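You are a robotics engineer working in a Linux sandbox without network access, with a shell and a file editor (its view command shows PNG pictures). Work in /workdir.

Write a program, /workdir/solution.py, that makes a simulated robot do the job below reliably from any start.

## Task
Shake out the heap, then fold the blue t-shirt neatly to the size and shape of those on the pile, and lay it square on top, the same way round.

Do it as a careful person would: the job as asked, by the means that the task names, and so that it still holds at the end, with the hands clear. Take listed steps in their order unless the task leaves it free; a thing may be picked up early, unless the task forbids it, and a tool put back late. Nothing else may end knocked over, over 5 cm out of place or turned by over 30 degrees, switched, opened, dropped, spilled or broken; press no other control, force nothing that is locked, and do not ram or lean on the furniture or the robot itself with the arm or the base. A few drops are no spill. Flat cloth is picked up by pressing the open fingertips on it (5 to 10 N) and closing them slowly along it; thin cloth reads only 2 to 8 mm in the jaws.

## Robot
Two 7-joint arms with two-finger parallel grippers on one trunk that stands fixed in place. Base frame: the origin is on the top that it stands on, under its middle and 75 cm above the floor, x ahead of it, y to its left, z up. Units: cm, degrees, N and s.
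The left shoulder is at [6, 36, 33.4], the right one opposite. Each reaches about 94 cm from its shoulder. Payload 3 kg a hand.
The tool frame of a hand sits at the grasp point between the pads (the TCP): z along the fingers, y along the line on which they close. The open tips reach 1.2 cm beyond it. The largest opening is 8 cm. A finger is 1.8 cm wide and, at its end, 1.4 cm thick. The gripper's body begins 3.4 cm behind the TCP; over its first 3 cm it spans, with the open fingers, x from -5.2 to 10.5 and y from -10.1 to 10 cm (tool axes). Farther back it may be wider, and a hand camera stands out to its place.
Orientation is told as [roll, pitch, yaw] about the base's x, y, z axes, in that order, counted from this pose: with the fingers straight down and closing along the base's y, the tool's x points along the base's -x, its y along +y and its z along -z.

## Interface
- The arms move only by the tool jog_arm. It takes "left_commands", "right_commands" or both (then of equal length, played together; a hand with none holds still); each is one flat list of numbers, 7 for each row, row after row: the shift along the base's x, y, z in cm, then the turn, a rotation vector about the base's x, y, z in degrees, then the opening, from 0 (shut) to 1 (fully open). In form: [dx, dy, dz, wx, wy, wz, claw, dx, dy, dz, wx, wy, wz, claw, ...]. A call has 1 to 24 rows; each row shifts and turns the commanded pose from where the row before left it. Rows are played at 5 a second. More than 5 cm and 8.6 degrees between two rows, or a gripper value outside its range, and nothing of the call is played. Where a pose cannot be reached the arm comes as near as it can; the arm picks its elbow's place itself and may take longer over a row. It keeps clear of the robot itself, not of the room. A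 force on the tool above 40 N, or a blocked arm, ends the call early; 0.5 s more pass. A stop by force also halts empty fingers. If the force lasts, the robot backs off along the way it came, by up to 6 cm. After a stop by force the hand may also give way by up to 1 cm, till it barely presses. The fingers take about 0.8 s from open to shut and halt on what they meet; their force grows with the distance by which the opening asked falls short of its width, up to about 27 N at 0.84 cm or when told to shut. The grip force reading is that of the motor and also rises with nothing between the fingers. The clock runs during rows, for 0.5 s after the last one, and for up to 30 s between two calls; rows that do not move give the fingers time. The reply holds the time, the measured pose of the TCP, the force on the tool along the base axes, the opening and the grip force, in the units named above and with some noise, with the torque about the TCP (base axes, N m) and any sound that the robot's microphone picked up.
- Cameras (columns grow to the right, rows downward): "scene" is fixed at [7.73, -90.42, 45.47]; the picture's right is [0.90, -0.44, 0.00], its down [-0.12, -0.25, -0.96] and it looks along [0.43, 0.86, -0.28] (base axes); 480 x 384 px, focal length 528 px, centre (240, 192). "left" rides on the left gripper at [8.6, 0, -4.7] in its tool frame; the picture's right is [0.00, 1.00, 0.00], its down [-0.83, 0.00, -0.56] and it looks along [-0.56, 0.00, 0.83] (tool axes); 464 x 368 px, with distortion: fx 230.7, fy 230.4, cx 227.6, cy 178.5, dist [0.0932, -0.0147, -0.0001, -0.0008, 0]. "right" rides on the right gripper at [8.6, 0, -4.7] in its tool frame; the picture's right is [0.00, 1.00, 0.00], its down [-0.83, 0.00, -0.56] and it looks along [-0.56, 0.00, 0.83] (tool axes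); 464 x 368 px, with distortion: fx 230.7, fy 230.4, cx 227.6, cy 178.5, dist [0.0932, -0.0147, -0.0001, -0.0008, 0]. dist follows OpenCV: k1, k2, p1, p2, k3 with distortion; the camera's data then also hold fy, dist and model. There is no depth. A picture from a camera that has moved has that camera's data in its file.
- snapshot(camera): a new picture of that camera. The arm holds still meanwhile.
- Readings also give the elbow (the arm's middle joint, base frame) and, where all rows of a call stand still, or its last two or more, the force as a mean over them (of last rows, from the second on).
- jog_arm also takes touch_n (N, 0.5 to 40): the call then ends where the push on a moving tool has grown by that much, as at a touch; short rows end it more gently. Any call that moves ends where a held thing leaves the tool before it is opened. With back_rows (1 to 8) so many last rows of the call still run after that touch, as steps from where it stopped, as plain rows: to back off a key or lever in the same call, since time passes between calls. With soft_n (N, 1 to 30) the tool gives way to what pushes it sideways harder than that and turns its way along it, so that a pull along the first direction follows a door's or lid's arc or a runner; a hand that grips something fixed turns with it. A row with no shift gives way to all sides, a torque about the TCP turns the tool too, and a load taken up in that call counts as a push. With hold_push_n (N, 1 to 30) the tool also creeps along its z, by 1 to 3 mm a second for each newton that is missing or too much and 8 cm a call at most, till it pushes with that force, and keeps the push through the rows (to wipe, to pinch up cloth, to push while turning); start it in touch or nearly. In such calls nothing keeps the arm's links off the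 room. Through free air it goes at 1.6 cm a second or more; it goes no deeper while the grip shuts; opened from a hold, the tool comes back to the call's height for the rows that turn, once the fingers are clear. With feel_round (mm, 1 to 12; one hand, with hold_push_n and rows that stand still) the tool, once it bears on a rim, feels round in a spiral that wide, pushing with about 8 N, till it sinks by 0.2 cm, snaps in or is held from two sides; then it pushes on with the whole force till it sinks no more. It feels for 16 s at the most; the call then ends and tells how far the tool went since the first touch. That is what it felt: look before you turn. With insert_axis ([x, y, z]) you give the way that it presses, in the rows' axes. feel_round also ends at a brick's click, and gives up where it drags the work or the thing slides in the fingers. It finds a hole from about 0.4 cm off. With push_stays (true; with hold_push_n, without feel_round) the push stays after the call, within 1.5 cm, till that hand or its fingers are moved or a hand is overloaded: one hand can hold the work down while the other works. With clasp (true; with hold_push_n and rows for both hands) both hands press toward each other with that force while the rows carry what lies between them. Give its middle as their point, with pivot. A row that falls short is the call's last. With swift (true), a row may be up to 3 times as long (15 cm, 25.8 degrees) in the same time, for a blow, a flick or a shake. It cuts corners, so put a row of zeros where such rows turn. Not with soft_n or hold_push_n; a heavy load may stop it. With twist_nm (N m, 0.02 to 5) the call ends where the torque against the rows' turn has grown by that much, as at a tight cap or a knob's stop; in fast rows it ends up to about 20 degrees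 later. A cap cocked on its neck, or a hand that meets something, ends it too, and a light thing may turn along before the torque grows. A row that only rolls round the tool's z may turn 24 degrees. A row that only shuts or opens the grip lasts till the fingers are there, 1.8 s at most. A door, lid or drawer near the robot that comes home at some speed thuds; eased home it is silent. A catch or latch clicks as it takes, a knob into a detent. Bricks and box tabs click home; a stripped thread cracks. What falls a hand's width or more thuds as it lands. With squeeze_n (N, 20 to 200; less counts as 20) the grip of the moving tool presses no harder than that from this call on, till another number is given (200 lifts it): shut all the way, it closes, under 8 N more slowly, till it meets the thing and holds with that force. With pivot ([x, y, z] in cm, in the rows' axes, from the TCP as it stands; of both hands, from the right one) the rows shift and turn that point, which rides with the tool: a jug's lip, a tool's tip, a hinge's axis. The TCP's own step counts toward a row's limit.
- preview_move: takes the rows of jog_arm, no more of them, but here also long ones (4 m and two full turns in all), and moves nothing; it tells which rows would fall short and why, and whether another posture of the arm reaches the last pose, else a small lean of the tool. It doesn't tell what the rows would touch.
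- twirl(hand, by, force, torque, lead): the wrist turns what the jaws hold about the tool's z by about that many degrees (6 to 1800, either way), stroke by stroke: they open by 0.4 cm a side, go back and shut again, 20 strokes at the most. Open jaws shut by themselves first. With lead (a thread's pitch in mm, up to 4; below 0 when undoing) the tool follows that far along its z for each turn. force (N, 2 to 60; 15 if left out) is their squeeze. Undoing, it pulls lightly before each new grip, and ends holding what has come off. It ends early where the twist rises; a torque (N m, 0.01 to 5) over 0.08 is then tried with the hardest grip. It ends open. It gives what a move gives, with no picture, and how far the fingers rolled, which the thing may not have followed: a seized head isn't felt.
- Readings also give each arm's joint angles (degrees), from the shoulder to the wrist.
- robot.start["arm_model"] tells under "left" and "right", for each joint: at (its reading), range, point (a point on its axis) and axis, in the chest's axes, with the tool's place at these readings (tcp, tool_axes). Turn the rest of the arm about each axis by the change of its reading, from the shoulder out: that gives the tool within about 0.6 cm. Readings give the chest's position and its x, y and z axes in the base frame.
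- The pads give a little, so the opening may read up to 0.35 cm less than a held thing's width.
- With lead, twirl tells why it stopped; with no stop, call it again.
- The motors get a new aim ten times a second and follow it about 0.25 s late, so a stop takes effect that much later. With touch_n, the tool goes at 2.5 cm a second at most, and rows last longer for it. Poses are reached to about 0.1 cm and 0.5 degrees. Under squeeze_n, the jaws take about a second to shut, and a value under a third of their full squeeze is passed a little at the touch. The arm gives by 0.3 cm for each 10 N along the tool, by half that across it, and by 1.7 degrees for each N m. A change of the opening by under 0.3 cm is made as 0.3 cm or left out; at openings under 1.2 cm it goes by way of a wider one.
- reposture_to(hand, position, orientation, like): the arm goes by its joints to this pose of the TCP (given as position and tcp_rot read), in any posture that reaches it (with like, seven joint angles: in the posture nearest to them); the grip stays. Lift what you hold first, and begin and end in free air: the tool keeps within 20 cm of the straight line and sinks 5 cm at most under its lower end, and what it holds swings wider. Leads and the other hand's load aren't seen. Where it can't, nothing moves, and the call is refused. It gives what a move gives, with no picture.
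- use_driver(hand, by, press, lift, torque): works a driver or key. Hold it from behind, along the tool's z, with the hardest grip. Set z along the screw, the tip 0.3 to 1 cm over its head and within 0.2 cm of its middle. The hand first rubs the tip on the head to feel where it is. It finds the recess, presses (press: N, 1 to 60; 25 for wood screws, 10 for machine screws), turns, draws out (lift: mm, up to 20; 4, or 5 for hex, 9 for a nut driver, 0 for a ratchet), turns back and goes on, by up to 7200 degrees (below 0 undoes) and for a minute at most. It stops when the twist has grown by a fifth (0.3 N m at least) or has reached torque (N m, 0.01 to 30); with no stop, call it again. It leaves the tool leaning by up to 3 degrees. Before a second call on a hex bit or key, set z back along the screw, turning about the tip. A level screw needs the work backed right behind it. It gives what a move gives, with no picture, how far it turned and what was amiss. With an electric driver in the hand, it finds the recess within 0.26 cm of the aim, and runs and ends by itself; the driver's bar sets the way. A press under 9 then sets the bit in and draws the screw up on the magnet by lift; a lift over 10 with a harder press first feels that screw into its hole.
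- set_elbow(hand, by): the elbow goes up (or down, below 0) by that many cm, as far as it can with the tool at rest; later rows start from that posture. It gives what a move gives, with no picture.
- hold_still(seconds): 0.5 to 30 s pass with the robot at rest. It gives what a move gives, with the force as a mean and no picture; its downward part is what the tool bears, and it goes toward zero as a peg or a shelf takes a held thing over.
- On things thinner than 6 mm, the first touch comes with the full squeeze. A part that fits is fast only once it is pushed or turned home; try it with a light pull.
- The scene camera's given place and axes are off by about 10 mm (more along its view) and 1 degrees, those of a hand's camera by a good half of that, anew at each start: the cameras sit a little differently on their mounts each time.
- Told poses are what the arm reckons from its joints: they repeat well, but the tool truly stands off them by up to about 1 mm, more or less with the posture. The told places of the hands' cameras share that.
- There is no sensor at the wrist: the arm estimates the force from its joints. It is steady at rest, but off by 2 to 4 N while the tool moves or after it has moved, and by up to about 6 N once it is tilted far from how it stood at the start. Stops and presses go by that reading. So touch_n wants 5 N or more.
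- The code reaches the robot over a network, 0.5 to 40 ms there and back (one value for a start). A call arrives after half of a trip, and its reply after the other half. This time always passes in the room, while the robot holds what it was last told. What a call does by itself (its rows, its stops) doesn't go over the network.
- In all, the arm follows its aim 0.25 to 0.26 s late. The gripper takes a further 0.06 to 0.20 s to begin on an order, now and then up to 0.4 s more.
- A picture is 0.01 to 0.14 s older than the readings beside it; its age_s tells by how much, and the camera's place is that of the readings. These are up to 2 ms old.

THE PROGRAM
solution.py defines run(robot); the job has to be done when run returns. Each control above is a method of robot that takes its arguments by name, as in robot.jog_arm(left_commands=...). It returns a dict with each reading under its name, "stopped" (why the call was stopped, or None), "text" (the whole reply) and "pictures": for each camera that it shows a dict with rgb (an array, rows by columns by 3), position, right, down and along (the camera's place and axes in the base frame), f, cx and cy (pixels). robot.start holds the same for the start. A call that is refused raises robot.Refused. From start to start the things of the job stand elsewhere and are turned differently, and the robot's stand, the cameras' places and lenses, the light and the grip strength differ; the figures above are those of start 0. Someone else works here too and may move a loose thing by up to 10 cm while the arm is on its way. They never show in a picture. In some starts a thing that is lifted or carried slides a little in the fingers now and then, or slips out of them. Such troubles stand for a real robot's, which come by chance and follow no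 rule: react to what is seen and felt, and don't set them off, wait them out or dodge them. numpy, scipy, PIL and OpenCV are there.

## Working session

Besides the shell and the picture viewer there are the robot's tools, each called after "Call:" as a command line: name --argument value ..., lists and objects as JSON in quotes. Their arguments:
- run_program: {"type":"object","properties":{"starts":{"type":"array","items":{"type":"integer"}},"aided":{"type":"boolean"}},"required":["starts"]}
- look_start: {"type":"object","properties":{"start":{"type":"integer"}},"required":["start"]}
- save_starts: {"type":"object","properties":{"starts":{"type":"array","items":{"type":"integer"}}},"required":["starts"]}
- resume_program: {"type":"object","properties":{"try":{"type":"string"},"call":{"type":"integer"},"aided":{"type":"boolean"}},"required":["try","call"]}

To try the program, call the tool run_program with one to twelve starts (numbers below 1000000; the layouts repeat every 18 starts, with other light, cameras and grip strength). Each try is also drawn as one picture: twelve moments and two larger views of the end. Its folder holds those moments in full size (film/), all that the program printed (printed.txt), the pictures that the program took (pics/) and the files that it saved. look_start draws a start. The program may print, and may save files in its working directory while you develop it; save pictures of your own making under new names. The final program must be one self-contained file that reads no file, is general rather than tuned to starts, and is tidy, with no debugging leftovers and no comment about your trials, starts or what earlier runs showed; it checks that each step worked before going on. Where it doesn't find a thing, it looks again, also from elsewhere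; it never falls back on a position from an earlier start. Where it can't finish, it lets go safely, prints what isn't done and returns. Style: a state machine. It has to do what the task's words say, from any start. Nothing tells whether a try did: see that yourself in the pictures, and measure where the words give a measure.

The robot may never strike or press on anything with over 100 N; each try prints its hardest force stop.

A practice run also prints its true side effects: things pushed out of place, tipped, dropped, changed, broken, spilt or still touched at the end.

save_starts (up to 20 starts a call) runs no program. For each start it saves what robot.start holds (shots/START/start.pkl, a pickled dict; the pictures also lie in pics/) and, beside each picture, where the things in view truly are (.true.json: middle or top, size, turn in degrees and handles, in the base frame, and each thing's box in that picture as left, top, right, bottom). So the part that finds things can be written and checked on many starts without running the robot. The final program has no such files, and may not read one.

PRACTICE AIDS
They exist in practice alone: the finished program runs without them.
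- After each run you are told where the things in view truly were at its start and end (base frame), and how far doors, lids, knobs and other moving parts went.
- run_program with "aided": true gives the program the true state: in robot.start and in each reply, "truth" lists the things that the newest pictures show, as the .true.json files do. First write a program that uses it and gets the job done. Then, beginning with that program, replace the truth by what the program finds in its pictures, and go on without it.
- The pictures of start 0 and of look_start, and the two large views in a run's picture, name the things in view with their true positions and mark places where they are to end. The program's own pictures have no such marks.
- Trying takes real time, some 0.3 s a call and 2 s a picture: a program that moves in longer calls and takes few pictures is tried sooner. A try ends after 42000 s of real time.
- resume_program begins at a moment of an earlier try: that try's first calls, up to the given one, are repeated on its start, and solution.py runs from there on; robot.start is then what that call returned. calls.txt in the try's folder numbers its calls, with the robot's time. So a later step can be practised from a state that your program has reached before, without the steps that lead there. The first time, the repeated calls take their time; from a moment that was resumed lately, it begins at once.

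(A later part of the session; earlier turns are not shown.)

```bash
cd /workdir && cat s/4_job.py
```

```text
# ----------------------------------------------------------------------------------- the job

class Job:
    """The state machine. Each state is a method that returns the next state, or None at the end."""

    VISITS = {"survey": 5, "shake": 20, "spread": 24, "lay_flat": 20, "turn_over": 10, "fold_side": 18,
              "fold_bottom": 8, "fetch_pile": 10, "draw": 10, "take_off": 8, "return_pile": 5, "recover": 30}

    def __init__(self, robot):
        self.robot = robot
        self.arms = Arms(robot)
        self.visits = Counter()
        self.done = []             # the states that have handled the shirt, in their order
        self.undone = "the shirt does not lie folded on the pile"
        self.resume = self.survey  # where to go on after trouble
        self.camera = None
        self.table = None
        self.size = None           # of a folded shirt: length + i width
        self.home = None           # where the pile belongs
        self.pile = None           # where it is
        self.pile_print = None     # the place of the topmost print, in the pile's axes
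        self.pile_height = PILE_HEIGHT
        self.foot_twist = 0.0      # how the lowest shirt, which the fingers push, is turned against the pile
        self.shirt = None
        self.front = None
        self.grips = None          # where the next step takes hold
        self.held = None           # where the last one let go

    def work(self):
        state = self.survey
        try:
            while state:
                state = self.step(state)
        except GiveUp as reason:
            self.wind_up()
            astray = self.home and abs(self.pile.spot - self.home.spot) > 2.3
            undone = [self.undone, astray and "the pile is not back in its place"]
            print(f"Not done: {' and '.join(filter(None, undone)) or 'the last check'} ({reason}).")

    def step(self, state):
        name = state.__name__
        self.visits[name] += 1
        if self.visits[name] > self.VISITS.get(name, 120):
            raise GiveUp(f"the step '{name}' did not succeed")
        try:
            return state()
        except Trouble:
            self.done.append("trouble")
            return self.recover

    # Looking

    def picture(self, spot, z, yaw=0.0, lean=None):
        self.arms.travel(left=pose("left", spot, z, yaw, WIDE, lean), right=self.arms.rest("right"))
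        self.robot.hold_still(seconds=0.5)
        return self.robot.snapshot(camera="left")["pictures"]["left"]

    def overview(self, y=3.0):
        """Two pictures that together show the table from the robot to its far edge."""
        z = 59 + 0.6 * min(y, 0)
        return [self.picture(complex(39, y), z, lean=-24), self.picture(complex(47, y), z - 1, lean=4)]

    def plan(self, pictures, height):
        return Plan(pictures, self.camera, self.arms.table_z + height)

    def spot_pile(self, pictures, within):
        """Updates the pile's place from its topmost print; tells whether that was seen."""
        expected = self.pile.spot + toward(self.pile.angle) * self.pile_print.spot
        found = self.plan(pictures, self.pile_height).print_near(expected, within)
        if found:
            angle = wrap(found.angle - self.pile_print.angle)
            self.pile = Place(found.spot - toward(angle) * self.pile_print.spot, angle)
        return found is not None

    def find_pile(self):
        for aside, within in ((0, 14), (-12, 22), (12, 30)):
            pictures = self.overview(np.clip(self.pile.spot.imag + aside, -10, 55))
            if self.spot_pile(pictures, within):
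                return pictures
        raise GiveUp("the pile is not to be seen")

    def beside_pile(self, pictures, height):
        """The shirt: the largest piece of blue cloth in the pictures that is not the pile."""
        plan = self.plan(pictures, height)
        eye = pictures[-1]["position"]
        foot = rectangle(self.pile, self.size, 2.5)
        top = foot + (foot - complex(*eye[:2])) * self.pile_height / eye[2]
        on_top = (clearance(self.table) < 3) | (GRID.real < 55)
        pieces = blobs(plan.cloth & on_top & ~hull(np.append(foot, top)), 150)
        return Shirt(pieces[0], plan) if pieces else None

    def find_shirt(self):
        height = 1.5 if self.last_step()[0] == "fold_bottom" else 0.6
        for y in (3, -18, 35):
            self.shirt = self.beside_pile(self.overview(y), height)
            if self.shirt:
                self.front = self.shirt.print and Front(self.shirt.mask, self.shirt.print)
                return
        raise GiveUp("the shirt is not to be seen")

    # Getting ready

    def survey(self):
        """Finds the table, the pile and the heap, and gauges the camera on the pile's print."""
        aside = 6 * (self.visits["survey"] - 1)
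        pictures = self.overview(3 - aside) + self.overview(45 + aside)
        self.camera = Camera(np.zeros(6), table_tint(pictures[1]))
        plan = self.plan(pictures, 0)
        surface = blobs(ndimage.binary_opening(plan.grey, iterations=8), 1500)
        prints = self.plan(pictures[::-1], PILE_HEIGHT).prints()
        piles = [found for piece in blobs(plan.cloth, 700) for found in prints if sample(piece, found.spot)]
        if not surface or not piles:
            return self.survey
        self.table = hull(GRID[surface[0]])
        free = clearance(plan.cloth | ~self.table) * (np.abs(np.abs(GRID - SHOULDER["left"]) - 55) < 15)
        self.arms.feel_table(GRID.flat[np.argmax(free)])

        emblem = piles[0].spot
        yaws = azimuth("left", emblem) + np.array([-75, 0, 75])
        close = [self.picture(emblem - toward(yaw) * 6, 34, yaw) for yaw in yaws]
        mount = fit_mount(pictures + close, self.camera.grey, emblem, self.arms.table_z + PILE_HEIGHT)
        self.camera = Camera(mount, self.camera.grey)
        plans = [self.plan([picture], PILE_HEIGHT) for picture in close + pictures]
        found = plans[1].print_near(emblem, 6) or piles[0]
        top = np.all([plan.cloth | ~plan.seen for plan in plans], axis=0) & (np.abs(GRID - emblem) < 30)
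        front = Front(blobs(top, 300)[0], found)
        length = EMBLEM_DROP + front.length - front.emblem.real
        self.size = complex(length, front.packet()[1].imag) + ROUNDING
        self.pile_print = Place(EMBLEM_DROP - length / 2, 0.0)
        self.home = self.pile = Place(found.spot - toward(found.angle) * self.pile_print.spot, found.angle)
        self.shirt = self.beside_pile(pictures[:2], 2)
        return self.make_room

    def make_room(self):
        """Slides the pile aside where it lies in the way of the spread shirt."""
        self.resume = self.make_room
        area = polygon(WORK_AREA)
        gap, overhang = clearance(area) - clearance(~area), clearance(self.table)
        corners = rectangle(Place(0, 0), self.size)
        rim = np.linspace(corners, np.roll(corners, 1), 2, endpoint=False).ravel()

        def miss(place):
            spots = [place.spot + toward(place.angle) * point for point in rim]
            return np.sqrt(np.maximum(0, 3 - sample(gap, spots).min(axis=0)) / 4
                           + (sample(overhang, spots).max(axis=0) / 10) ** 2
                           + (np.maximum(0, place.spot.real - 68) / 16) ** 2 + ((place.angle - 5) / 80) ** 2)

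        if gap[polygon(rectangle(self.pile, self.size))].min() < -1:
            self.slide_pile(Place(complex(min(self.pile.spot.real, 70), 52), 0.0), miss)
        return self.assess

    # Deciding what the shirt needs

    def assess(self):
        self.resume = self.assess
        self.find_shirt()
        if "shake" not in self.done:
            return self.shake
        if self.is_folded(1.15):
            return self.fetch_pile
        return self.next_fold() or self.next_by_hem() or self.next_spread() or self.shake

    def misses(self):
        """How many steps in a row have just gone wrong."""
        return len(list(itertools.takewhile(lambda name: name == "trouble", reversed(self.done))))

    def last_step(self):
        """The last step that handled the shirt to its end, and how many times in a row it did."""
        for name, times in itertools.groupby(name for name in reversed(self.done) if name != "trouble"):
            return name, len(list(times))
        return None, 0

    def is_folded(self, limit):
        front = self.front
        return front and self.misses() < 3 and front.collar_shows(3.2) and front.flaw(self.size) < limit

    def next_fold(self):
        """The next state for a shirt that lies face up, smooth and straight."""
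        front = self.front
        if not front or self.misses() >= 3:
            return None
        folded = {side: front.folded(side) for side in (1, -1)}
        leeway = 2.5 if any(folded.values()) else min(2.0, 1.3 + 0.1 * self.visits["lay_flat"])
        if (not front.collar_shows(leeway) or abs(heading(front.axis)) > 12
                or abs(front.length - front.emblem.real - SHIRT_LENGTH + EMBLEM_DROP) > 1.4 * leeway):
            return None
        half = self.size.imag / 2 - FOLD_BULGE
        lines, middles = {}, {}
        for side in folded:
            lines[side], stray = front.edge_line(side, 7 if folded[side] else 36, front.length - 4)
            middles[side] = lines[side](front.length) - side * (half - TAPER if folded[side] else HEM_WIDTH / 2)
            if stray > 0.8 * leeway:
                return None
        middle = (middles[1] + middles[-1]) / 2
        if max(abs(middles[1] - middles[-1]), abs(middle)) > 1.6 * leeway:
            return None

        if all(folded.values()):
            level = self.size.real + 0.4
            slope = (lines[1][1] + lines[-1][1]) / 2 + SKEW
            self.grips = share_out(*(front.spot(complex(level - side * slope * half, lines[side](level) - side * 2))
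                                     for side in folded))
            return self.fold_bottom if self.grips else None

        side = min((side for side in folded if not folded[side]), key=lambda side: side * front.neck.imag)
        at_shoulder = side * half + ((lines[-side](6) + side * half) / 2 if folded[-side] else 0)
        at_hem = side * (half - TAPER) + (middles[-side] if folded[-side] else middle)
        far, near = HANDS[::side]
        self.grips = {far: front.spot(complex(front.bottom(at_hem) - 3, at_hem)),
                      near: front.spot(complex(6, at_shoulder))}
        return self.fold_side if abs(self.grips[near].imag) < 18.5 and reaches(far, self.grips[far]) else None

    def next_by_hem(self):
        """The next state for a shirt whose hem can be made out, unless it was just laid by that."""
        shirt, (name, times) = self.shirt, self.last_step()
        if name not in ("spread", "turn_over", "lay_flat") or self.misses() >= 3:
            return None
        if name == "lay_flat" and (times >= 3 or shirt.upright()):
            return None
        hems = (shirt.hanging_hem() if name == "spread" else []) + shirt.free_hem()
        if shirt.print and shirt.area > 2000:
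            hems += shirt.hem_toward(shirt.print.angle)
        if name == "turn_over" and shirt.area > 1300:
            hems += shirt.hem_toward(-90)
        for hem in hems:
            self.grips = share_out(*(spot + self.misses() * shirt.inward(spot) for spot in hem), shirt.hangs_facing)
            if self.grips and np.abs(np.subtract.outer(hem, self.held)).min(axis=1).max() > 12:
                return self.lay_flat
        return None

    def next_spread(self):
        """The next state for a shirt that has two far corners to be spread by."""
        shirt, (name, times) = self.shirt, self.last_step()
        if self.misses() >= 3:
            return None
        if name == "shake" and shirt.length() > 62:
            corners = shirt.ends()
        elif name == "spread" and times < 4:
            corners = shirt.sleeves()
        elif name == "lay_flat" and shirt.upright() and "shake" in self.done[-9:]:
            corners = shirt.across(20)
        else:
            return None
        self.grips = share_out(*(shirt.grip(corner, self.misses()) for corner in corners))
        if not self.grips:
            return None
        return self.turn_over if name != "shake" and shirt.hangs_facing(self.grips) else self.spread

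    # Opening the shirt out

    def let_go(self, step, opening):
        self.held = [self.arms.spot(hand) for hand in HANDS]
        self.arms.release(opening)
        self.done.append(step)
        return self.assess

    def shake(self):
        """Lifts the shirt clear by one hand, shakes it and trails it out, which bares its lowest corner.

        It counts as shaken out once it has hung from such a corner; until then it is only loosened.
        """
        arms, shirt = self.arms, self.shirt
        middle = shirt.spots.mean()
        corners = sorted(shirt.corners, key=lambda corner: -abs(corner - middle))
        trailed = self.last_step()[0] in ("loosen", "shake")
        if trailed:
            corners.insert(0, min(shirt.ends(), key=np.real))
        options = [(hand, corner) for corner in corners for hand in ("right", "left")
                   if reaches(hand, shirt.grip(corner))]
        if not options:
            raise GiveUp("the shirt is out of reach")
        hand, corner = options[2 * (self.misses() // 2) % len(options)]
        spot = shirt.grip(corner, self.misses() % 2)
        arms.pinch({hand: (spot, jaw_yaw(hand, spot, shirt.inward(corner)))}, 5, 1.1 if trailed else 1.6)
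        self.trail(hand)
        return self.let_go("shake" if shirt.length() > 56 else "loosen", 5)

    def trail(self, hand):
        arms = self.arms
        above, tail, head = (complex(x, y * SIDE[hand]) for x, y in ((44, 6), (24, -17), (77, 30)))
        shakes = [(above - 5 * way, 81 + 4 * way) for way in (-1, 1, -1, 1)]
        lift = [((arms.spot(hand) + above) / 2, max(40, arms.height(hand))), (above, 84)]
        arms.lead({hand: lift + shakes}, [10, 10, 14, 14, 14, 14])
        arms.lead({hand: [(tail, 80), (tail, 74), (head - 4 * unit(head - tail), 7), (head, 3.5)]}, [7, 2, 8, 4])

    def hold_up(self):
        """Lifts the shirt by two corners and draws it taut; returns the distance between the hands."""
        arms = self.arms
        arms.pinch_pair(self.grips, opening=5, thickness=1.1)
        middle, course, length = arms.line()
        length = min(length - 2, 68)
        arms.carry((middle, course, length, 18, 8), (complex(60, SPREAD_Y), 90, length, 60, 10))
        return arms.tauten(77)

    def spread(self):
        """Holds the shirt up by two corners and lays it down toward the robot."""
        length = self.hold_up()
        end = 37 if self.last_step()[0] == "shake" else 31
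        self.arms.carry(*((complex(x, SPREAD_Y), 90, length, height, step)
                          for x, height, step in ((85, 57, 8), (85, 54, 2), (end + 4, 8, 7), (end, 4.5, 4))))
        return self.let_go("spread", 5)

    def turn_over(self):
        """Holds the shirt up by its sleeves and sets the hem down end on, so that the hands change sides."""
        length = min(self.hold_up(), 57)
        self.arms.carry((54 - 8j, 70, length, 59, 9), (50 - 12j, 0, length, 56, 8), (50 - 12j, 0, length, 53, 1),
                        (51 + 13j, 0, length, 29, 6), (51 + 13j, 0, length, 8, 6))
        return self.let_go("turn_over", 5)

    def lay_flat(self):
        """Lets the shirt hang by its hem and lays it out with the collar toward the robot."""
        arms = self.arms
        arms.pinch_pair(self.grips)
        middle, course, length = arms.line()
        arms.carry(((middle + 45) / 2, (course + 90) / 2, length, 35, 10), (34, 90, length, 69, 10))
        if length < HEM_WIDTH - 5:
            length = arms.tauten(HEM_WIDTH - 3)
        arms.carry(*((x, 90, length, height, step) for x, height, step in
                     ((12.5, 68, 5.5), (13, 66.5, 1), (18.5, 62, 4), (73, 7, 7), (78.5, 2.5, 4))))
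        return self.let_go("lay_flat", 3.5)

    # Folding

    def peel(self, inward, lifts, stretch):
        """Folds under what lies beyond the held line.

        The line is lifted inward until the flap hangs, and is laid back where it was, on the flap.
        lifts: how far inward and how high, by hand.
        """
        arms = self.arms
        _, course, length = arms.line()
        along = toward(course)
        stops = {}
        for hand, (far, high) in lifts.items():
            start = arms.spot(hand) + SIDE[hand] * along * stretch / 2
            low = arms.height(hand) + 0.6
            stops[hand] = [(start + inward * by, height) for by, height in
                           ((0.4 * far, 0.7 * high), (far, high), (far - 1, high - 0.5), (2.5, low + 1.3), (0, low))]
        higher = max(HANDS, key=lambda hand: lifts[hand][1])
        for leg, ((spot, height), (other, other_height)) in enumerate(zip(stops[higher], stops[OTHER[higher]])):
            aside = ((spot - other) / along).imag
            ahead = math.sqrt((length + stretch) ** 2 - aside ** 2 - (height - other_height) ** 2)
            stops[higher][leg] = other + along * complex(SIDE[higher] * ahead, aside), height
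        arms.lead(stops, [6, 6, 0.4, 4.5, 2])

    def fold_side(self):
        far = max(HANDS, key=lambda hand: self.grips[hand].real)
        self.arms.pinch_pair(self.grips)
        self.peel(-1j * SIDE[far] * self.front.axis, {far: HEM_LIFT, OTHER[far]: SLEEVE_LIFT}, 1.5)
        return self.let_go("fold_side", 3.5)

    def fold_bottom(self):
        self.arms.pinch_pair(self.grips, thickness=1.1)
        self.peel(1j * toward(self.arms.line()[1]), dict.fromkeys(HANDS, BOTTOM_LIFT), 0.5)
        return self.let_go("fold_bottom", 3.5)

    # Laying the shirt on the pile

    def slide_pile(self, goal, miss, bare=True):
        """Slides the pile toward the goal until its miss is under 1; tells whether that was reached."""
        shirt = self.shirt.mask if bare and self.shirt else np.zeros(GRID.shape, bool)
        route = Route(self.size, self.table, shirt, bare)
        for _ in range(14):
            if miss(self.pile) < 1:
                break
            move = route.first_move(turned(self.pile, self.foot_twist), turned(goal, self.foot_twist),
                                    lambda foot: miss(turned(foot, -self.foot_twist)))
            if move is None:
                break
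            pushing = isinstance(move, Push)
            with contextlib.suppress(Trouble):
                (self.push_pile if pushing else self.drag_pile)(move)
            self.find_pile()
            if pushing and move.length > 5 and abs(move.place().spot - self.pile.spot) < 3:
                self.foot_twist += 0.8 * (np.clip(move.place().angle - self.pile.angle, -5, 5) - self.foot_twist)
        return miss(self.pile) < 1

    def push_pile(self, push):
        arms = self.arms
        hand, slant = STANCES[push.stances().argmax()]
        yaw = jaw_yaw(hand, *push.fingers(0.5))
        z = arms.table_z + PUSH_HEIGHT + 0.022 * abs(slant)

        def at(part, back=0.0):
            spot, facing = push.fingers(part, back)
            return pose(hand, spot, z, yaw + push.swing * (part - 0.5), 0 if slant else WIDE,
                        complex(PUSH_LEAN, slant) * facing)

        arms.travel(**{hand: raised(at(0, 3), 13), OTHER[hand]: arms.rest(OTHER[hand])})
        arms.move({hand: raised(at(0, 3), 6), "step": 3.5})
        if arms.touches({hand: raised(at(0, 3), 1), "step": 1}, 12):
            raise Trouble("something is under the fingers")
        arms.move({hand: at(0, 3)}, {hand: at(0), "step": 1.5})
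        self.pile = push.place(0.5)
        arms.move(*({hand: at(part)} for part in np.linspace(0, 1, 2 + int(push.length / 3))[1:]))
        self.pile = push.place(1)
        arms.move({hand: at(1, 3), "step": 2})

    def drag_pile(self, place):
        arms = self.arms
        on_top = pose("left", self.pile.spot, arms.table_z + PILE_HEIGHT + FINGERTIP + 0.6,
                      azimuth("left", self.pile.spot), WIDE)
        arms.travel(left=raised(on_top, 8), right=arms.rest("right"))
        arms.move({"left": on_top, "step": 2.5})
        arms.move({"left": arms.shifted("left"), "rows": 6},
                  {"left": arms.shifted("left", place.spot - self.pile.spot), "step": 1.5}, hold_push_n=12)
        self.pile = place

    def fetch_pile(self):
        """Brings the pile in line beyond the folded shirt, where both hands reach across it."""
        self.resume = self.fetch_pile
        packet, size, _ = self.front.packet()
        untouched = self.pile is self.home
        self.find_pile()
        if untouched:
            self.home = self.pile
        berth = Place(packet.spot + toward(packet.angle) * ((size.real + self.size.real) / 2 + 3), packet.angle)
        miss = off_by(berth, 1.7, 3, 7)
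        self.slide_pile(berth, miss)
        return self.draw if miss(self.pile) < 2 else self.fetch_pile

    def draw(self):
        """Takes the folded shirt by the corners of its lower fold and draws it onto the pile."""
        arms = self.arms
        self.resume = self.draw
        self.find_shirt()
        if not self.is_folded(1.6):
            return self.make_room
        packet, size, _ = self.front.packet()
        corner = size / 2 - (3 + 2.5j)
        arms.pinch_pair({"left": packet.spot + toward(packet.angle) * corner,
                         "right": packet.spot + toward(packet.angle) * corner.conjugate()}, opening=5, thickness=1.4)
        self.resume = self.inspect
        middle, course, length = arms.line()
        axis, square, length = toward(self.pile.angle), self.pile.angle + 90, length + 0.5
        end = self.pile.spot + axis * (corner.real - 0.2)
        arms.carry((middle - 3 * axis, course, length, 11, 4), (middle - 2 * axis, course, length, 18, 4),
                   *((end - short * axis, square, length, height, step) for short, height, step in
                     ((17, 20, 3.5), (10, 19, 3), (3.5, 12.5, 3), (0, 9.2, 2))), floor=PILE_HEIGHT)
        self.let_go("draw", 4.5)
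        return self.pat

    def pat(self):
        """Pats the middle of the shirt down, where it may stand hollow."""
        arms = self.arms
        spots = self.pile.spot + toward(self.pile.angle) * np.array([-3, 4, 11])
        z = arms.table_z + PILE_HEIGHT + FOLDED_HEIGHT / 2 + FINGERTIP
        pats = [pose("left", spot, z, azimuth("left", spot), WIDE) for spot in spots]
        arms.travel(left=raised(pats[0], 9), right=arms.rest("right"))
        arms.move(*({"left": raised(down, up), "step": 2.5} for down in pats for up in (5, 0, 0, 5)))
        return self.inspect

    def view_top(self):
        """The outline of the pile with the shirt on it, as two close pictures agree on it, and its height."""
        spot, angle = self.pile
        pictures = [self.picture(spot - 14 * toward(angle), 48, angle), self.picture(spot + 10j, 46, -90)]
        height = PILE_HEIGHT + FOLDED_HEIGHT / 2
        plans = [self.plan([picture], height) for picture in pictures]
        prints = [plan.print_near(spot, 14) for plan in plans]
        if not all(prints):
            return None, None
        slants = [(complex(*picture["position"][:2]) - found.spot) / (picture["position"][2] - height)
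                  for picture, found in zip(pictures, prints)]
        rise = ((prints[1].spot - prints[0].spot) / (slants[0] - slants[1])).real
        top = (np.all([plan.cloth | ~plan.seen for plan in plans], axis=0)
               & np.any([plan.cloth for plan in plans], axis=0) & (np.abs(GRID - spot) < 35))
        return Front(blobs(top, 0)[0], Place(prints[0].spot + rise * slants[0], prints[0].angle)), height + rise

    def inspect(self):
        """Checks that the shirt lies flat, neat and square on the pile."""
        top, height = self.view_top()
        if not top or not top.collar_shows(3.2):
            return self.take_off
        hollow = (height - PILE_HEIGHT) / (2 * FOLDED_HEIGHT)
        if max(top.flaw(self.size), hollow) > min(1.25, 0.95 + 0.1 * self.done.count("draw")):
            return self.take_off
        self.pile = Place(top.packet()[0].spot, self.pile.angle)
        self.pile_print, self.pile_height = relative(top.print, self.pile), height
        self.undone = None
        return self.return_pile

    def take_off(self):
        """Takes a shirt that lies badly on the pile off again, to fold it anew."""
        arms = self.arms
        self.resume = self.take_off
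        plan = self.plan(self.overview(), PILE_HEIGHT)
        pieces = blobs(plan.cloth & polygon(WORK_AREA), 150)
        if not pieces:
            raise GiveUp("the shirt is not to be seen")
        cloth = Shirt(min(pieces, key=lambda piece: GRID[piece].real.min()), plan)
        spot = cloth.grip(cloth.tip(-1), 1 + self.misses())
        arms.pinch({"right": (spot, azimuth("right", spot))}, 4, PILE_HEIGHT + 2)
        arms.lead({"right": [(spot + 5, 40), (44 - 6j, 84), (38 - 25j, 80), (34 - 25j, 12)]}, [4, 8, 6, 7])
        self.let_go("take_off", 5)
        self.resume = self.make_room
        self.find_pile()
        return self.make_room

    def return_pile(self):
        self.resume = self.return_pile
        if not self.slide_pile(self.home, off_by(self.home, 2.3, 2.3, 9), bare=False):
            raise GiveUp("the pile cannot be slid there")
        top, _ = self.view_top()
        self.arms.travel(**{hand: self.arms.rest(hand) for hand in HANDS})
        if not top or top.flaw(self.size) > 1.3:
            self.undone = "the shirt does not lie square on the pile"
            raise GiveUp("it shifted while the pile was slid back")
        return None

    # After trouble

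    def recover(self):
        """Lays down what is still held, lets go and takes the job up again."""
        arms = self.arms
        holding = [hand for hand in HANDS if arms.holds(hand)]
        if holding and self.misses() < 3:
            if len(holding) == 1 and arms.height(holding[0]) > 30:
                empty = OTHER[holding[0]]
                arms.travel(**{empty: arms.rest(empty)})
                self.trail(holding[0])
                self.done.append("shake")
            else:
                arms.lead({hand: [(arms.spot(hand), min(arms.height(hand), 8))] for hand in holding}, [4])
        arms.release(5)
        return self.resume

    def wind_up(self):
        """Lets go and takes the hands clear."""
        try:
            self.arms.release(5)
            self.arms.travel(**{hand: self.arms.rest(hand) for hand in HANDS})
        except Trouble as trouble:
            print(f"The hands could not be taken clear ({trouble}).")


def run(robot):
    Job(robot).work()
```

```bash
cd /workdir && cat s/1_arms.py
```

```text
"""Shake out a heaped t-shirt, fold it like those on the pile and lay it square on top.

The job is a state machine (class Job). The shirt is shaken out, spread by two corners until its
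hem lies free, and laid face up by the hem. Its sides and then its lower half are folded under.
Both hands are needed to move the folded shirt, so the pile is slid to where both reach it, the
shirt is drawn onto it, and the pile is slid back to its place. The left hand's camera checks every
step, and what it shows decides the next one.

Units are cm, degrees and N. Points and directions in the table's plane are complex numbers x + iy.
"""
import contextlib
import itertools
import math
import re
from collections import Counter, namedtuple

import cv2
import numpy as np
from scipy import ndimage, optimize
from scipy.spatial.transform import Rotation

# The robot
HANDS = ("left", "right")
OTHER = {"left": "right", "right": "left"}
SIDE = {"left": 1, "right": -1}
SHOULDER = {"left": 6 + 36j, "right": 6 - 36j}
SHOULDER_Z = 33.4
HAND_LENGTH = 20.7             # from the wrist to the grasp point
WRIST_OFFSET = 8.8             # from the wrist to the tool's axis
WRIST_SPAN = (26.0, 69.5)      # how near to its shoulder and how far from it a wrist may be
FINGERTIP = 1.2                # beyond the grasp point
WIDE = 8.0                     # the largest opening
REST = {"left": 35 + 52j, "right": 39 - 45j}

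# The shirt
SHIRT_LENGTH = 67.5            # from the collar's tips to the hem
HEM_WIDTH = 48.0
COLLAR_WIDTH = 14.7
EMBLEM_DROP = 21.7             # from the collar's tips to the middle of the emblem
PILE_HEIGHT = 3.9
FOLDED_HEIGHT = 2.6
ROUNDING = 1.4 + 1.6j          # what the rounded edges of a folded shirt add to the size of its top

# How far inward and how high a fold's line is lifted, so that what lies beyond it comes under
HEM_LIFT = (22, 14)
SLEEVE_LIFT = (23, 17)
BOTTOM_LIFT = (34, 29)
FOLD_BULGE = 0.75              # how far a side's fold ends up beyond the line that was held
TAPER = 1.7                    # how much more of each side goes under at the hem than at the shoulder
SKEW = 0.02                    # the slant of the last fold, against the cloth's bias

# Where both arms can work together
WORK_AREA = (10 - 48j, 10 + 35j, 48 + 35j, 62 + 31j, 86 + 30j, 86 - 48j)
SPREAD_Y = -5.0


class Trouble(Exception):
    """A step went wrong; letting go and looking again may mend it."""


class GiveUp(Exception):
    """The job cannot be finished."""


# ---------------------------------------------------------------------------------- geometry

def unit(vector):
    return vector / np.maximum(np.abs(vector), 1e-9)


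def heading(vector):
    return np.degrees(np.angle(vector))


def toward(degrees):
    return np.exp(1j * np.radians(degrees))


def wrap(degrees, period=360.0):
    return (degrees + period / 2) % period - period / 2


def azimuth(hand, spot):
    return heading(spot - SHOULDER[hand])


def overreach(hand, spot, z, lean):
    """By how much the wrist would be too near or too far, with the fingers leaning so."""
    tilt = np.radians(np.abs(lean))
    level, upright = unit(lean) * np.sin(tilt), -np.cos(tilt)
    out = spot - SHOULDER[hand] - HAND_LENGTH * level
    up = z - SHOULDER_Z - HAND_LENGTH * upright
    along = np.real(out * np.conj(level)) + up * upright
    across = np.sqrt(np.maximum(np.abs(out) ** 2 + up ** 2 - along ** 2, 0))
    span = np.hypot(along, across - WRIST_OFFSET)
    return np.maximum(0, np.maximum(WRIST_SPAN[0] - span, span - WRIST_SPAN[1]))


def least_lean(hand, spot, z, floor=0.0):
    """The smallest lean that reaches the spot and keeps the gripper's body above the floor."""
    limit = int(min(90, 20 + 5 * max(0, z - floor - 2)))
    leans = unit(spot - SHOULDER[hand]) * np.array(sorted(range(-min(limit, 40), limit + 1), key=abs))
    return leans[np.argmin(overreach(hand, spot, z, leans))]


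def reaches(hand, spot):
    return overreach(hand, spot, 2, least_lean(hand, spot, 2)) < 1.2


def pose(hand, spot, z, yaw, opening, lean=None):
    """A hand's pose: x, y, z, yaw, the fingers' lean toward x and y, and the opening."""
    lean = least_lean(hand, spot, z) if lean is None else complex(lean)
    return np.array([spot.real, spot.imag, z, yaw, lean.real, lean.imag, opening])


def raised(hand_pose, by):
    return hand_pose + [0, 0, by, 0, 0, 0, 0]


def jaw_yaw(hand, spot, crease):
    """The easier of the two yaws at which the jaws close across this direction."""
    easiest = azimuth(hand, spot) - 20 * SIDE[hand]
    return easiest + wrap(heading(crease) - easiest, 180)


def attitude(hand_pose):
    _, _, _, yaw, lean_x, lean_y, _ = hand_pose
    return (Rotation.from_rotvec([lean_y, -lean_x, 0], degrees=True)
            * Rotation.from_euler("z", yaw, degrees=True))


def share_out(first, second, preferred=bool):
    """Which hand takes which of two spots, or None where they cannot be held together."""
    ways = [{"left": left, "right": right}
            for left, right in sorted([(first, second), (second, first)], key=lambda pair: -pair[0].imag)
            if left.imag - right.imag > -11 and abs(left - right) > 20
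            and reaches("left", left) and reaches("right", right)]
    return max(ways, key=preferred, default=None)


# -------------------------------------------------------------------------------------- arms

class Arms:
    """Moves both hands through poses and handles cloth with them."""

    def __init__(self, robot):
        self.robot = robot
        self.table_z = 0.0
        self.at = {}
        for hand in HANDS:
            spot = complex(*robot.start[hand + "_position"][:2])
            yaw = azimuth(hand, spot) + SIDE[hand] * robot.start[hand + "_joint angles"][6]
            self.at[hand] = pose(hand, spot, 0, yaw, robot.start[hand + "_opening"])
        self.read(robot.start)

    def read(self, reply):
        self.reply = reply
        for hand, now in self.at.items():
            turn = Rotation.from_euler("xyz", reply[hand + "_tcp_rot"], degrees=True)
            x, y, z = turn.apply([0, 0, -1])
            lean = unit(complex(x, y)) * math.degrees(math.acos(np.clip(-z, -1, 1)))
            upright = Rotation.from_rotvec([-lean.imag, lean.real, 0], degrees=True) * turn
            yaw = now[3] + wrap(upright.as_rotvec(degrees=True)[2] - now[3])
            self.at[hand] = np.array([*reply[hand + "_position"], yaw, lean.real, lean.imag, now[6]])

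    def spot(self, hand):
        return complex(*self.at[hand][:2])

    def height(self, hand):
        return self.at[hand][2] - self.table_z

    def holds(self, hand):
        return self.at[hand][6] == 0 and self.reply[hand + "_opening"] > 0.1

    def line(self):
        """The middle, heading and length of the line from the right hand to the left one."""
        left, right = self.spot("left"), self.spot("right")
        return (left + right) / 2, 90 + wrap(heading(left - right) - 90), abs(left - right)

    def shifted(self, hand, by=0j, up=0.0, opening=None):
        goal = self.at[hand] + [by.real, by.imag, up, 0, 0, 0, 0]
        if opening is not None:
            goal[6] = opening
        return goal

    def jog(self, tracks, **options):
        """Makes one call of one pose a row for each hand; returns how many rows were played."""
        commands = {}
        for hand, track in tracks.items():
            rows = commands[hand + "_commands"] = []
            for now, goal in zip([self.at[hand], *track], track):
                shift = goal[:3] - now[:3]
                turn = (attitude(goal) * attitude(now).inv()).as_rotvec(degrees=True)
                size = max(np.linalg.norm(shift) / 4.99, np.linalg.norm(turn) / 8.59)
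                if size > 1:
                    commands["swift"] = True
                rows += (np.append(shift, turn) / max(1, size / 3)).tolist()
                rows.append(float(np.clip(goal[6] / WIDE, 0, 1)))
        try:
            reply = self.robot.jog_arm(**commands, **options)
        except self.robot.Refused as refusal:
            raise Trouble(f"a move was refused: {refusal}") from refusal
        fell_short = re.search(r"as far as the arm can: rows? (\d+)", reply["text"])
        played = int(fell_short[1]) if fell_short else len(track)
        self.at.update({hand: track[played - 1] for hand, track in tracks.items()})
        self.read(reply)
        if reply["stopped"] and "touch_n" not in options:
            raise Trouble(reply["stopped"])
        return played

    def play(self, tracks, **options):
        """Plays one pose a row for each hand, going on after near misses; returns the hands that fell short."""
        done = 0
        while done < len(next(iter(tracks.values()))):
            done += self.jog({hand: track[done:done + 24] for hand, track in tracks.items()}, **options)
            if any(np.linalg.norm((self.at[hand] - track[done - 1])[:3]) > 6 for hand, track in tracks.items()):
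                break
        return [hand for hand, track in tracks.items()
                if np.linalg.norm((self.at[hand] - track[-1])[:3]) > 2
                or np.linalg.norm((self.at[hand] - track[-1])[3:6]) > 12]

    def move(self, *legs, **options):
        """Goes straight from leg to leg. A leg gives poses by hand, and a step or a number of rows."""
        tracks = {hand: [self.at[hand]] for hand in HANDS if any(hand in leg for leg in legs)}
        for leg in legs:
            ways = {hand: leg.get(hand, track[-1]) - track[-1] for hand, track in tracks.items()}
            rows = math.ceil(max(leg.get("rows", 1),
                                 *(np.linalg.norm(way[:3]) / leg.get("step", 12) for way in ways.values()),
                                 *(np.linalg.norm(way[3:6]) / 20 for way in ways.values())))
            for hand, track in tracks.items():
                track += [track[-1] + ways[hand] * (row + 1) / rows for row in range(rows)]
        return self.play({hand: track[1:] for hand, track in tracks.items()}, **options)

    def travel(self, **goals):
        """Takes empty hands through free air, by another posture where the straight way fails."""
        low = {hand: self.shifted(hand, up=14 - self.height(hand)) for hand in goals if self.height(hand) < 12}
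        short = self.move(low, goals) if low else self.move(goals)
        for hand, goal in goals.items():
            _, raise_angle, roll = self.reply[hand + "_joint angles"][:3]
            twisted = abs(roll) > 70 or goal[2] > 30 and abs(roll * math.sin(math.radians(raise_angle))) > 22
            if hand in short or twisted:
                self.reposture(hand, goal, needed=hand in short)

    def reposture(self, hand, goal, needed):
        facing = azimuth(hand, complex(*goal[:2]))
        elbow_up = [-SIDE[hand] * facing, 10, 0, 110, 0, 60, SIDE[hand] * (goal[3] - facing)]
        try:
            reply = self.robot.reposture_to(hand=hand, position=goal[:3].tolist(),
                                            orientation=attitude(goal).as_euler("xyz", degrees=True).tolist(),
                                            like=[float(angle) for angle in elbow_up])
        except self.robot.Refused as refusal:
            if needed:
                raise Trouble(f"the {hand} hand cannot get there: {refusal}") from refusal
        else:
            self.at[hand] = goal
            self.read(reply)

    def rest(self, hand):
        return pose(hand, REST[hand], 40, -20 * SIDE[hand], WIDE)

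    def touches(self, leg, force):
        """Goes along a leg until a hand meets something; tells whether one did."""
        self.move(leg, touch_n=force)
        return bool(self.reply["stopped"])

    def feel_table(self, spot):
        self.travel(left=pose("left", spot, 12, 0, WIDE))
        self.move({"left": pose("left", spot, 2.8, 0, WIDE), "step": 2.5})
        if not self.touches({"left": self.shifted("left", up=-4), "step": 0.2}, 6):
            raise Trouble("the table was not felt")
        self.table_z = self.at["left"][2] - FINGERTIP

    def pinch(self, grips, opening=4.0, thickness=0.8):
        """Presses the open fingertips on the cloth and closes them. grips: (spot, yaw) by hand.

        A hand that has to lean is turned so that both its fingertips still meet the table together.
        """
        down = {}
        for hand, (spot, yaw) in grips.items():
            lean, facing = least_lean(hand, spot, 2), azimuth(hand, spot)
            turn = np.clip(yaw - facing, -160, 160)
            if abs(turn) < 140 and abs(lean * math.sin(math.radians(turn))) > 4:
                turn = math.copysign(math.degrees(math.asin(4 / abs(lean))), turn)
            z = self.table_z + FINGERTIP + thickness + 0.02 * abs(lean)
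            down[hand] = pose(hand, spot, z, facing + turn, opening, lean)
        self.travel(**{hand: raised(down[hand], 10) if hand in grips else self.rest(hand) for hand in HANDS})
        self.move({**{hand: raised(goal, 4) for hand, goal in down.items()}, "step": 4.5}, {**down, "step": 1.05})
        closing = [{hand: self.shifted(hand, opening=width) for hand in grips} for width in (0.7 * opening, 1.5, 0)]
        try:
            self.move({**{hand: self.shifted(hand) for hand in grips}, "rows": 2 + 3 * thickness}, *closing,
                      hold_push_n=7)
        except Trouble:
            self.move({hand: self.shifted(hand, up=0.3, opening=0) for hand in grips}, {"rows": 3})
        self.check_hold(grips)

    def pinch_pair(self, spots, **how):
        """Pinches two spots so that both creases lie along the line between them."""
        course = 90 + wrap(heading(spots["left"] - spots["right"]) - 90)
        self.pinch({"left": (spots["left"], course - 180), "right": (spots["right"], course)}, **how)

    def check_hold(self, hands):
        for hand in hands:
            if not self.holds(hand):
                raise Trouble(f"the {hand} hand holds no cloth")

    def sweep(self, ways, floor=0.0):
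        """Takes held cloth through one (spot, height, yaw) a row, leaning the hands as they need."""
        tracks = {}
        for hand, way in ways.items():
            lean = complex(*self.at[hand][4:6])
            tracks[hand] = []
            for spot, height, yaw in way:
                z = self.table_z + height
                change = least_lean(hand, spot, z, self.table_z + floor) - lean
                lean += unit(change) * min(abs(change), 16)
                tracks[hand].append(pose(hand, spot, z, yaw, 0, lean))
        if any(np.linalg.norm((self.at[hand] - tracks[hand][-1])[:3]) > 8 for hand in self.play(tracks)):
            raise Trouble("the cloth cannot be taken that way")
        self.check_hold(ways)

    def lead(self, stops, steps):
        """Leads each holding hand straight through its (spot, height) stops, at one step a leg."""
        ways = {hand: [(self.spot(hand), self.height(hand), self.at[hand][3])] for hand in stops}
        for leg, step in enumerate(steps):
            moves = {hand: (stops[hand][leg][0] - way[-1][0], stops[hand][leg][1] - way[-1][1])
                     for hand, way in ways.items()}
            rows = max(1, *(math.ceil(math.hypot(abs(by), up) / step) for by, up in moves.values()))
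            for hand, (by, up) in moves.items():
                spot, height, yaw = ways[hand][-1]
                ways[hand] += [(spot + by * part, height + up * part, yaw)
                               for part in np.arange(1, rows + 1) / rows]
        self.sweep({hand: way[1:] for hand, way in ways.items()})

    def carry(self, *stops, floor=0.0):
        """Carries the line between both hands through (middle, heading, length, height, step) stops."""
        now = np.array([*self.line(), (self.height("left") + self.height("right")) / 2])
        twist = {hand: self.at[hand][3] - now[1].real for hand in HANDS}
        ways = {hand: [] for hand in HANDS}
        for *goal, step in stops:
            change = np.abs(goal - now)
            farthest = math.hypot(change[0], change[3]) + (change[2] + math.radians(change[1]) * goal[2]) / 2
            for middle, *rest in np.linspace(now, goal, max(1, math.ceil(farthest / step)) + 1)[1:]:
                course, length, height = np.real(rest)
                for hand in HANDS:
                    ways[hand].append((middle + SIDE[hand] * toward(course) * length / 2, height, course + twist[hand]))
            now = np.array(goal)
        self.sweep(ways, floor)

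    def tension(self):
        pull = np.subtract(self.reply["right_force"], self.reply["left_force"]) / 2
        return (complex(*pull[:2]) / toward(self.line()[1])).real

    def tauten(self, longest):
        """Parts the hands until the cloth between them pulls; returns a length just short of that."""
        while self.tension() < 3 and self.line()[2] < longest:
            apart = toward(self.line()[1]) * (1.3 if self.tension() < 1.5 else 0.7)
            if self.move({hand: self.shifted(hand, SIDE[hand] * apart) for hand in HANDS}):
                break
            longest -= 0.1
        return self.line()[2] - 1 - min(self.tension(), 15) / 6

    def release(self, opening=3.5):
        shut = [hand for hand in HANDS if self.at[hand][6] < 1]
        if shut:
            self.move({hand: self.shifted(hand, opening=opening) for hand in shut},
                      {**{hand: self.shifted(hand, up=6, opening=opening) for hand in shut}, "step": 3})
```

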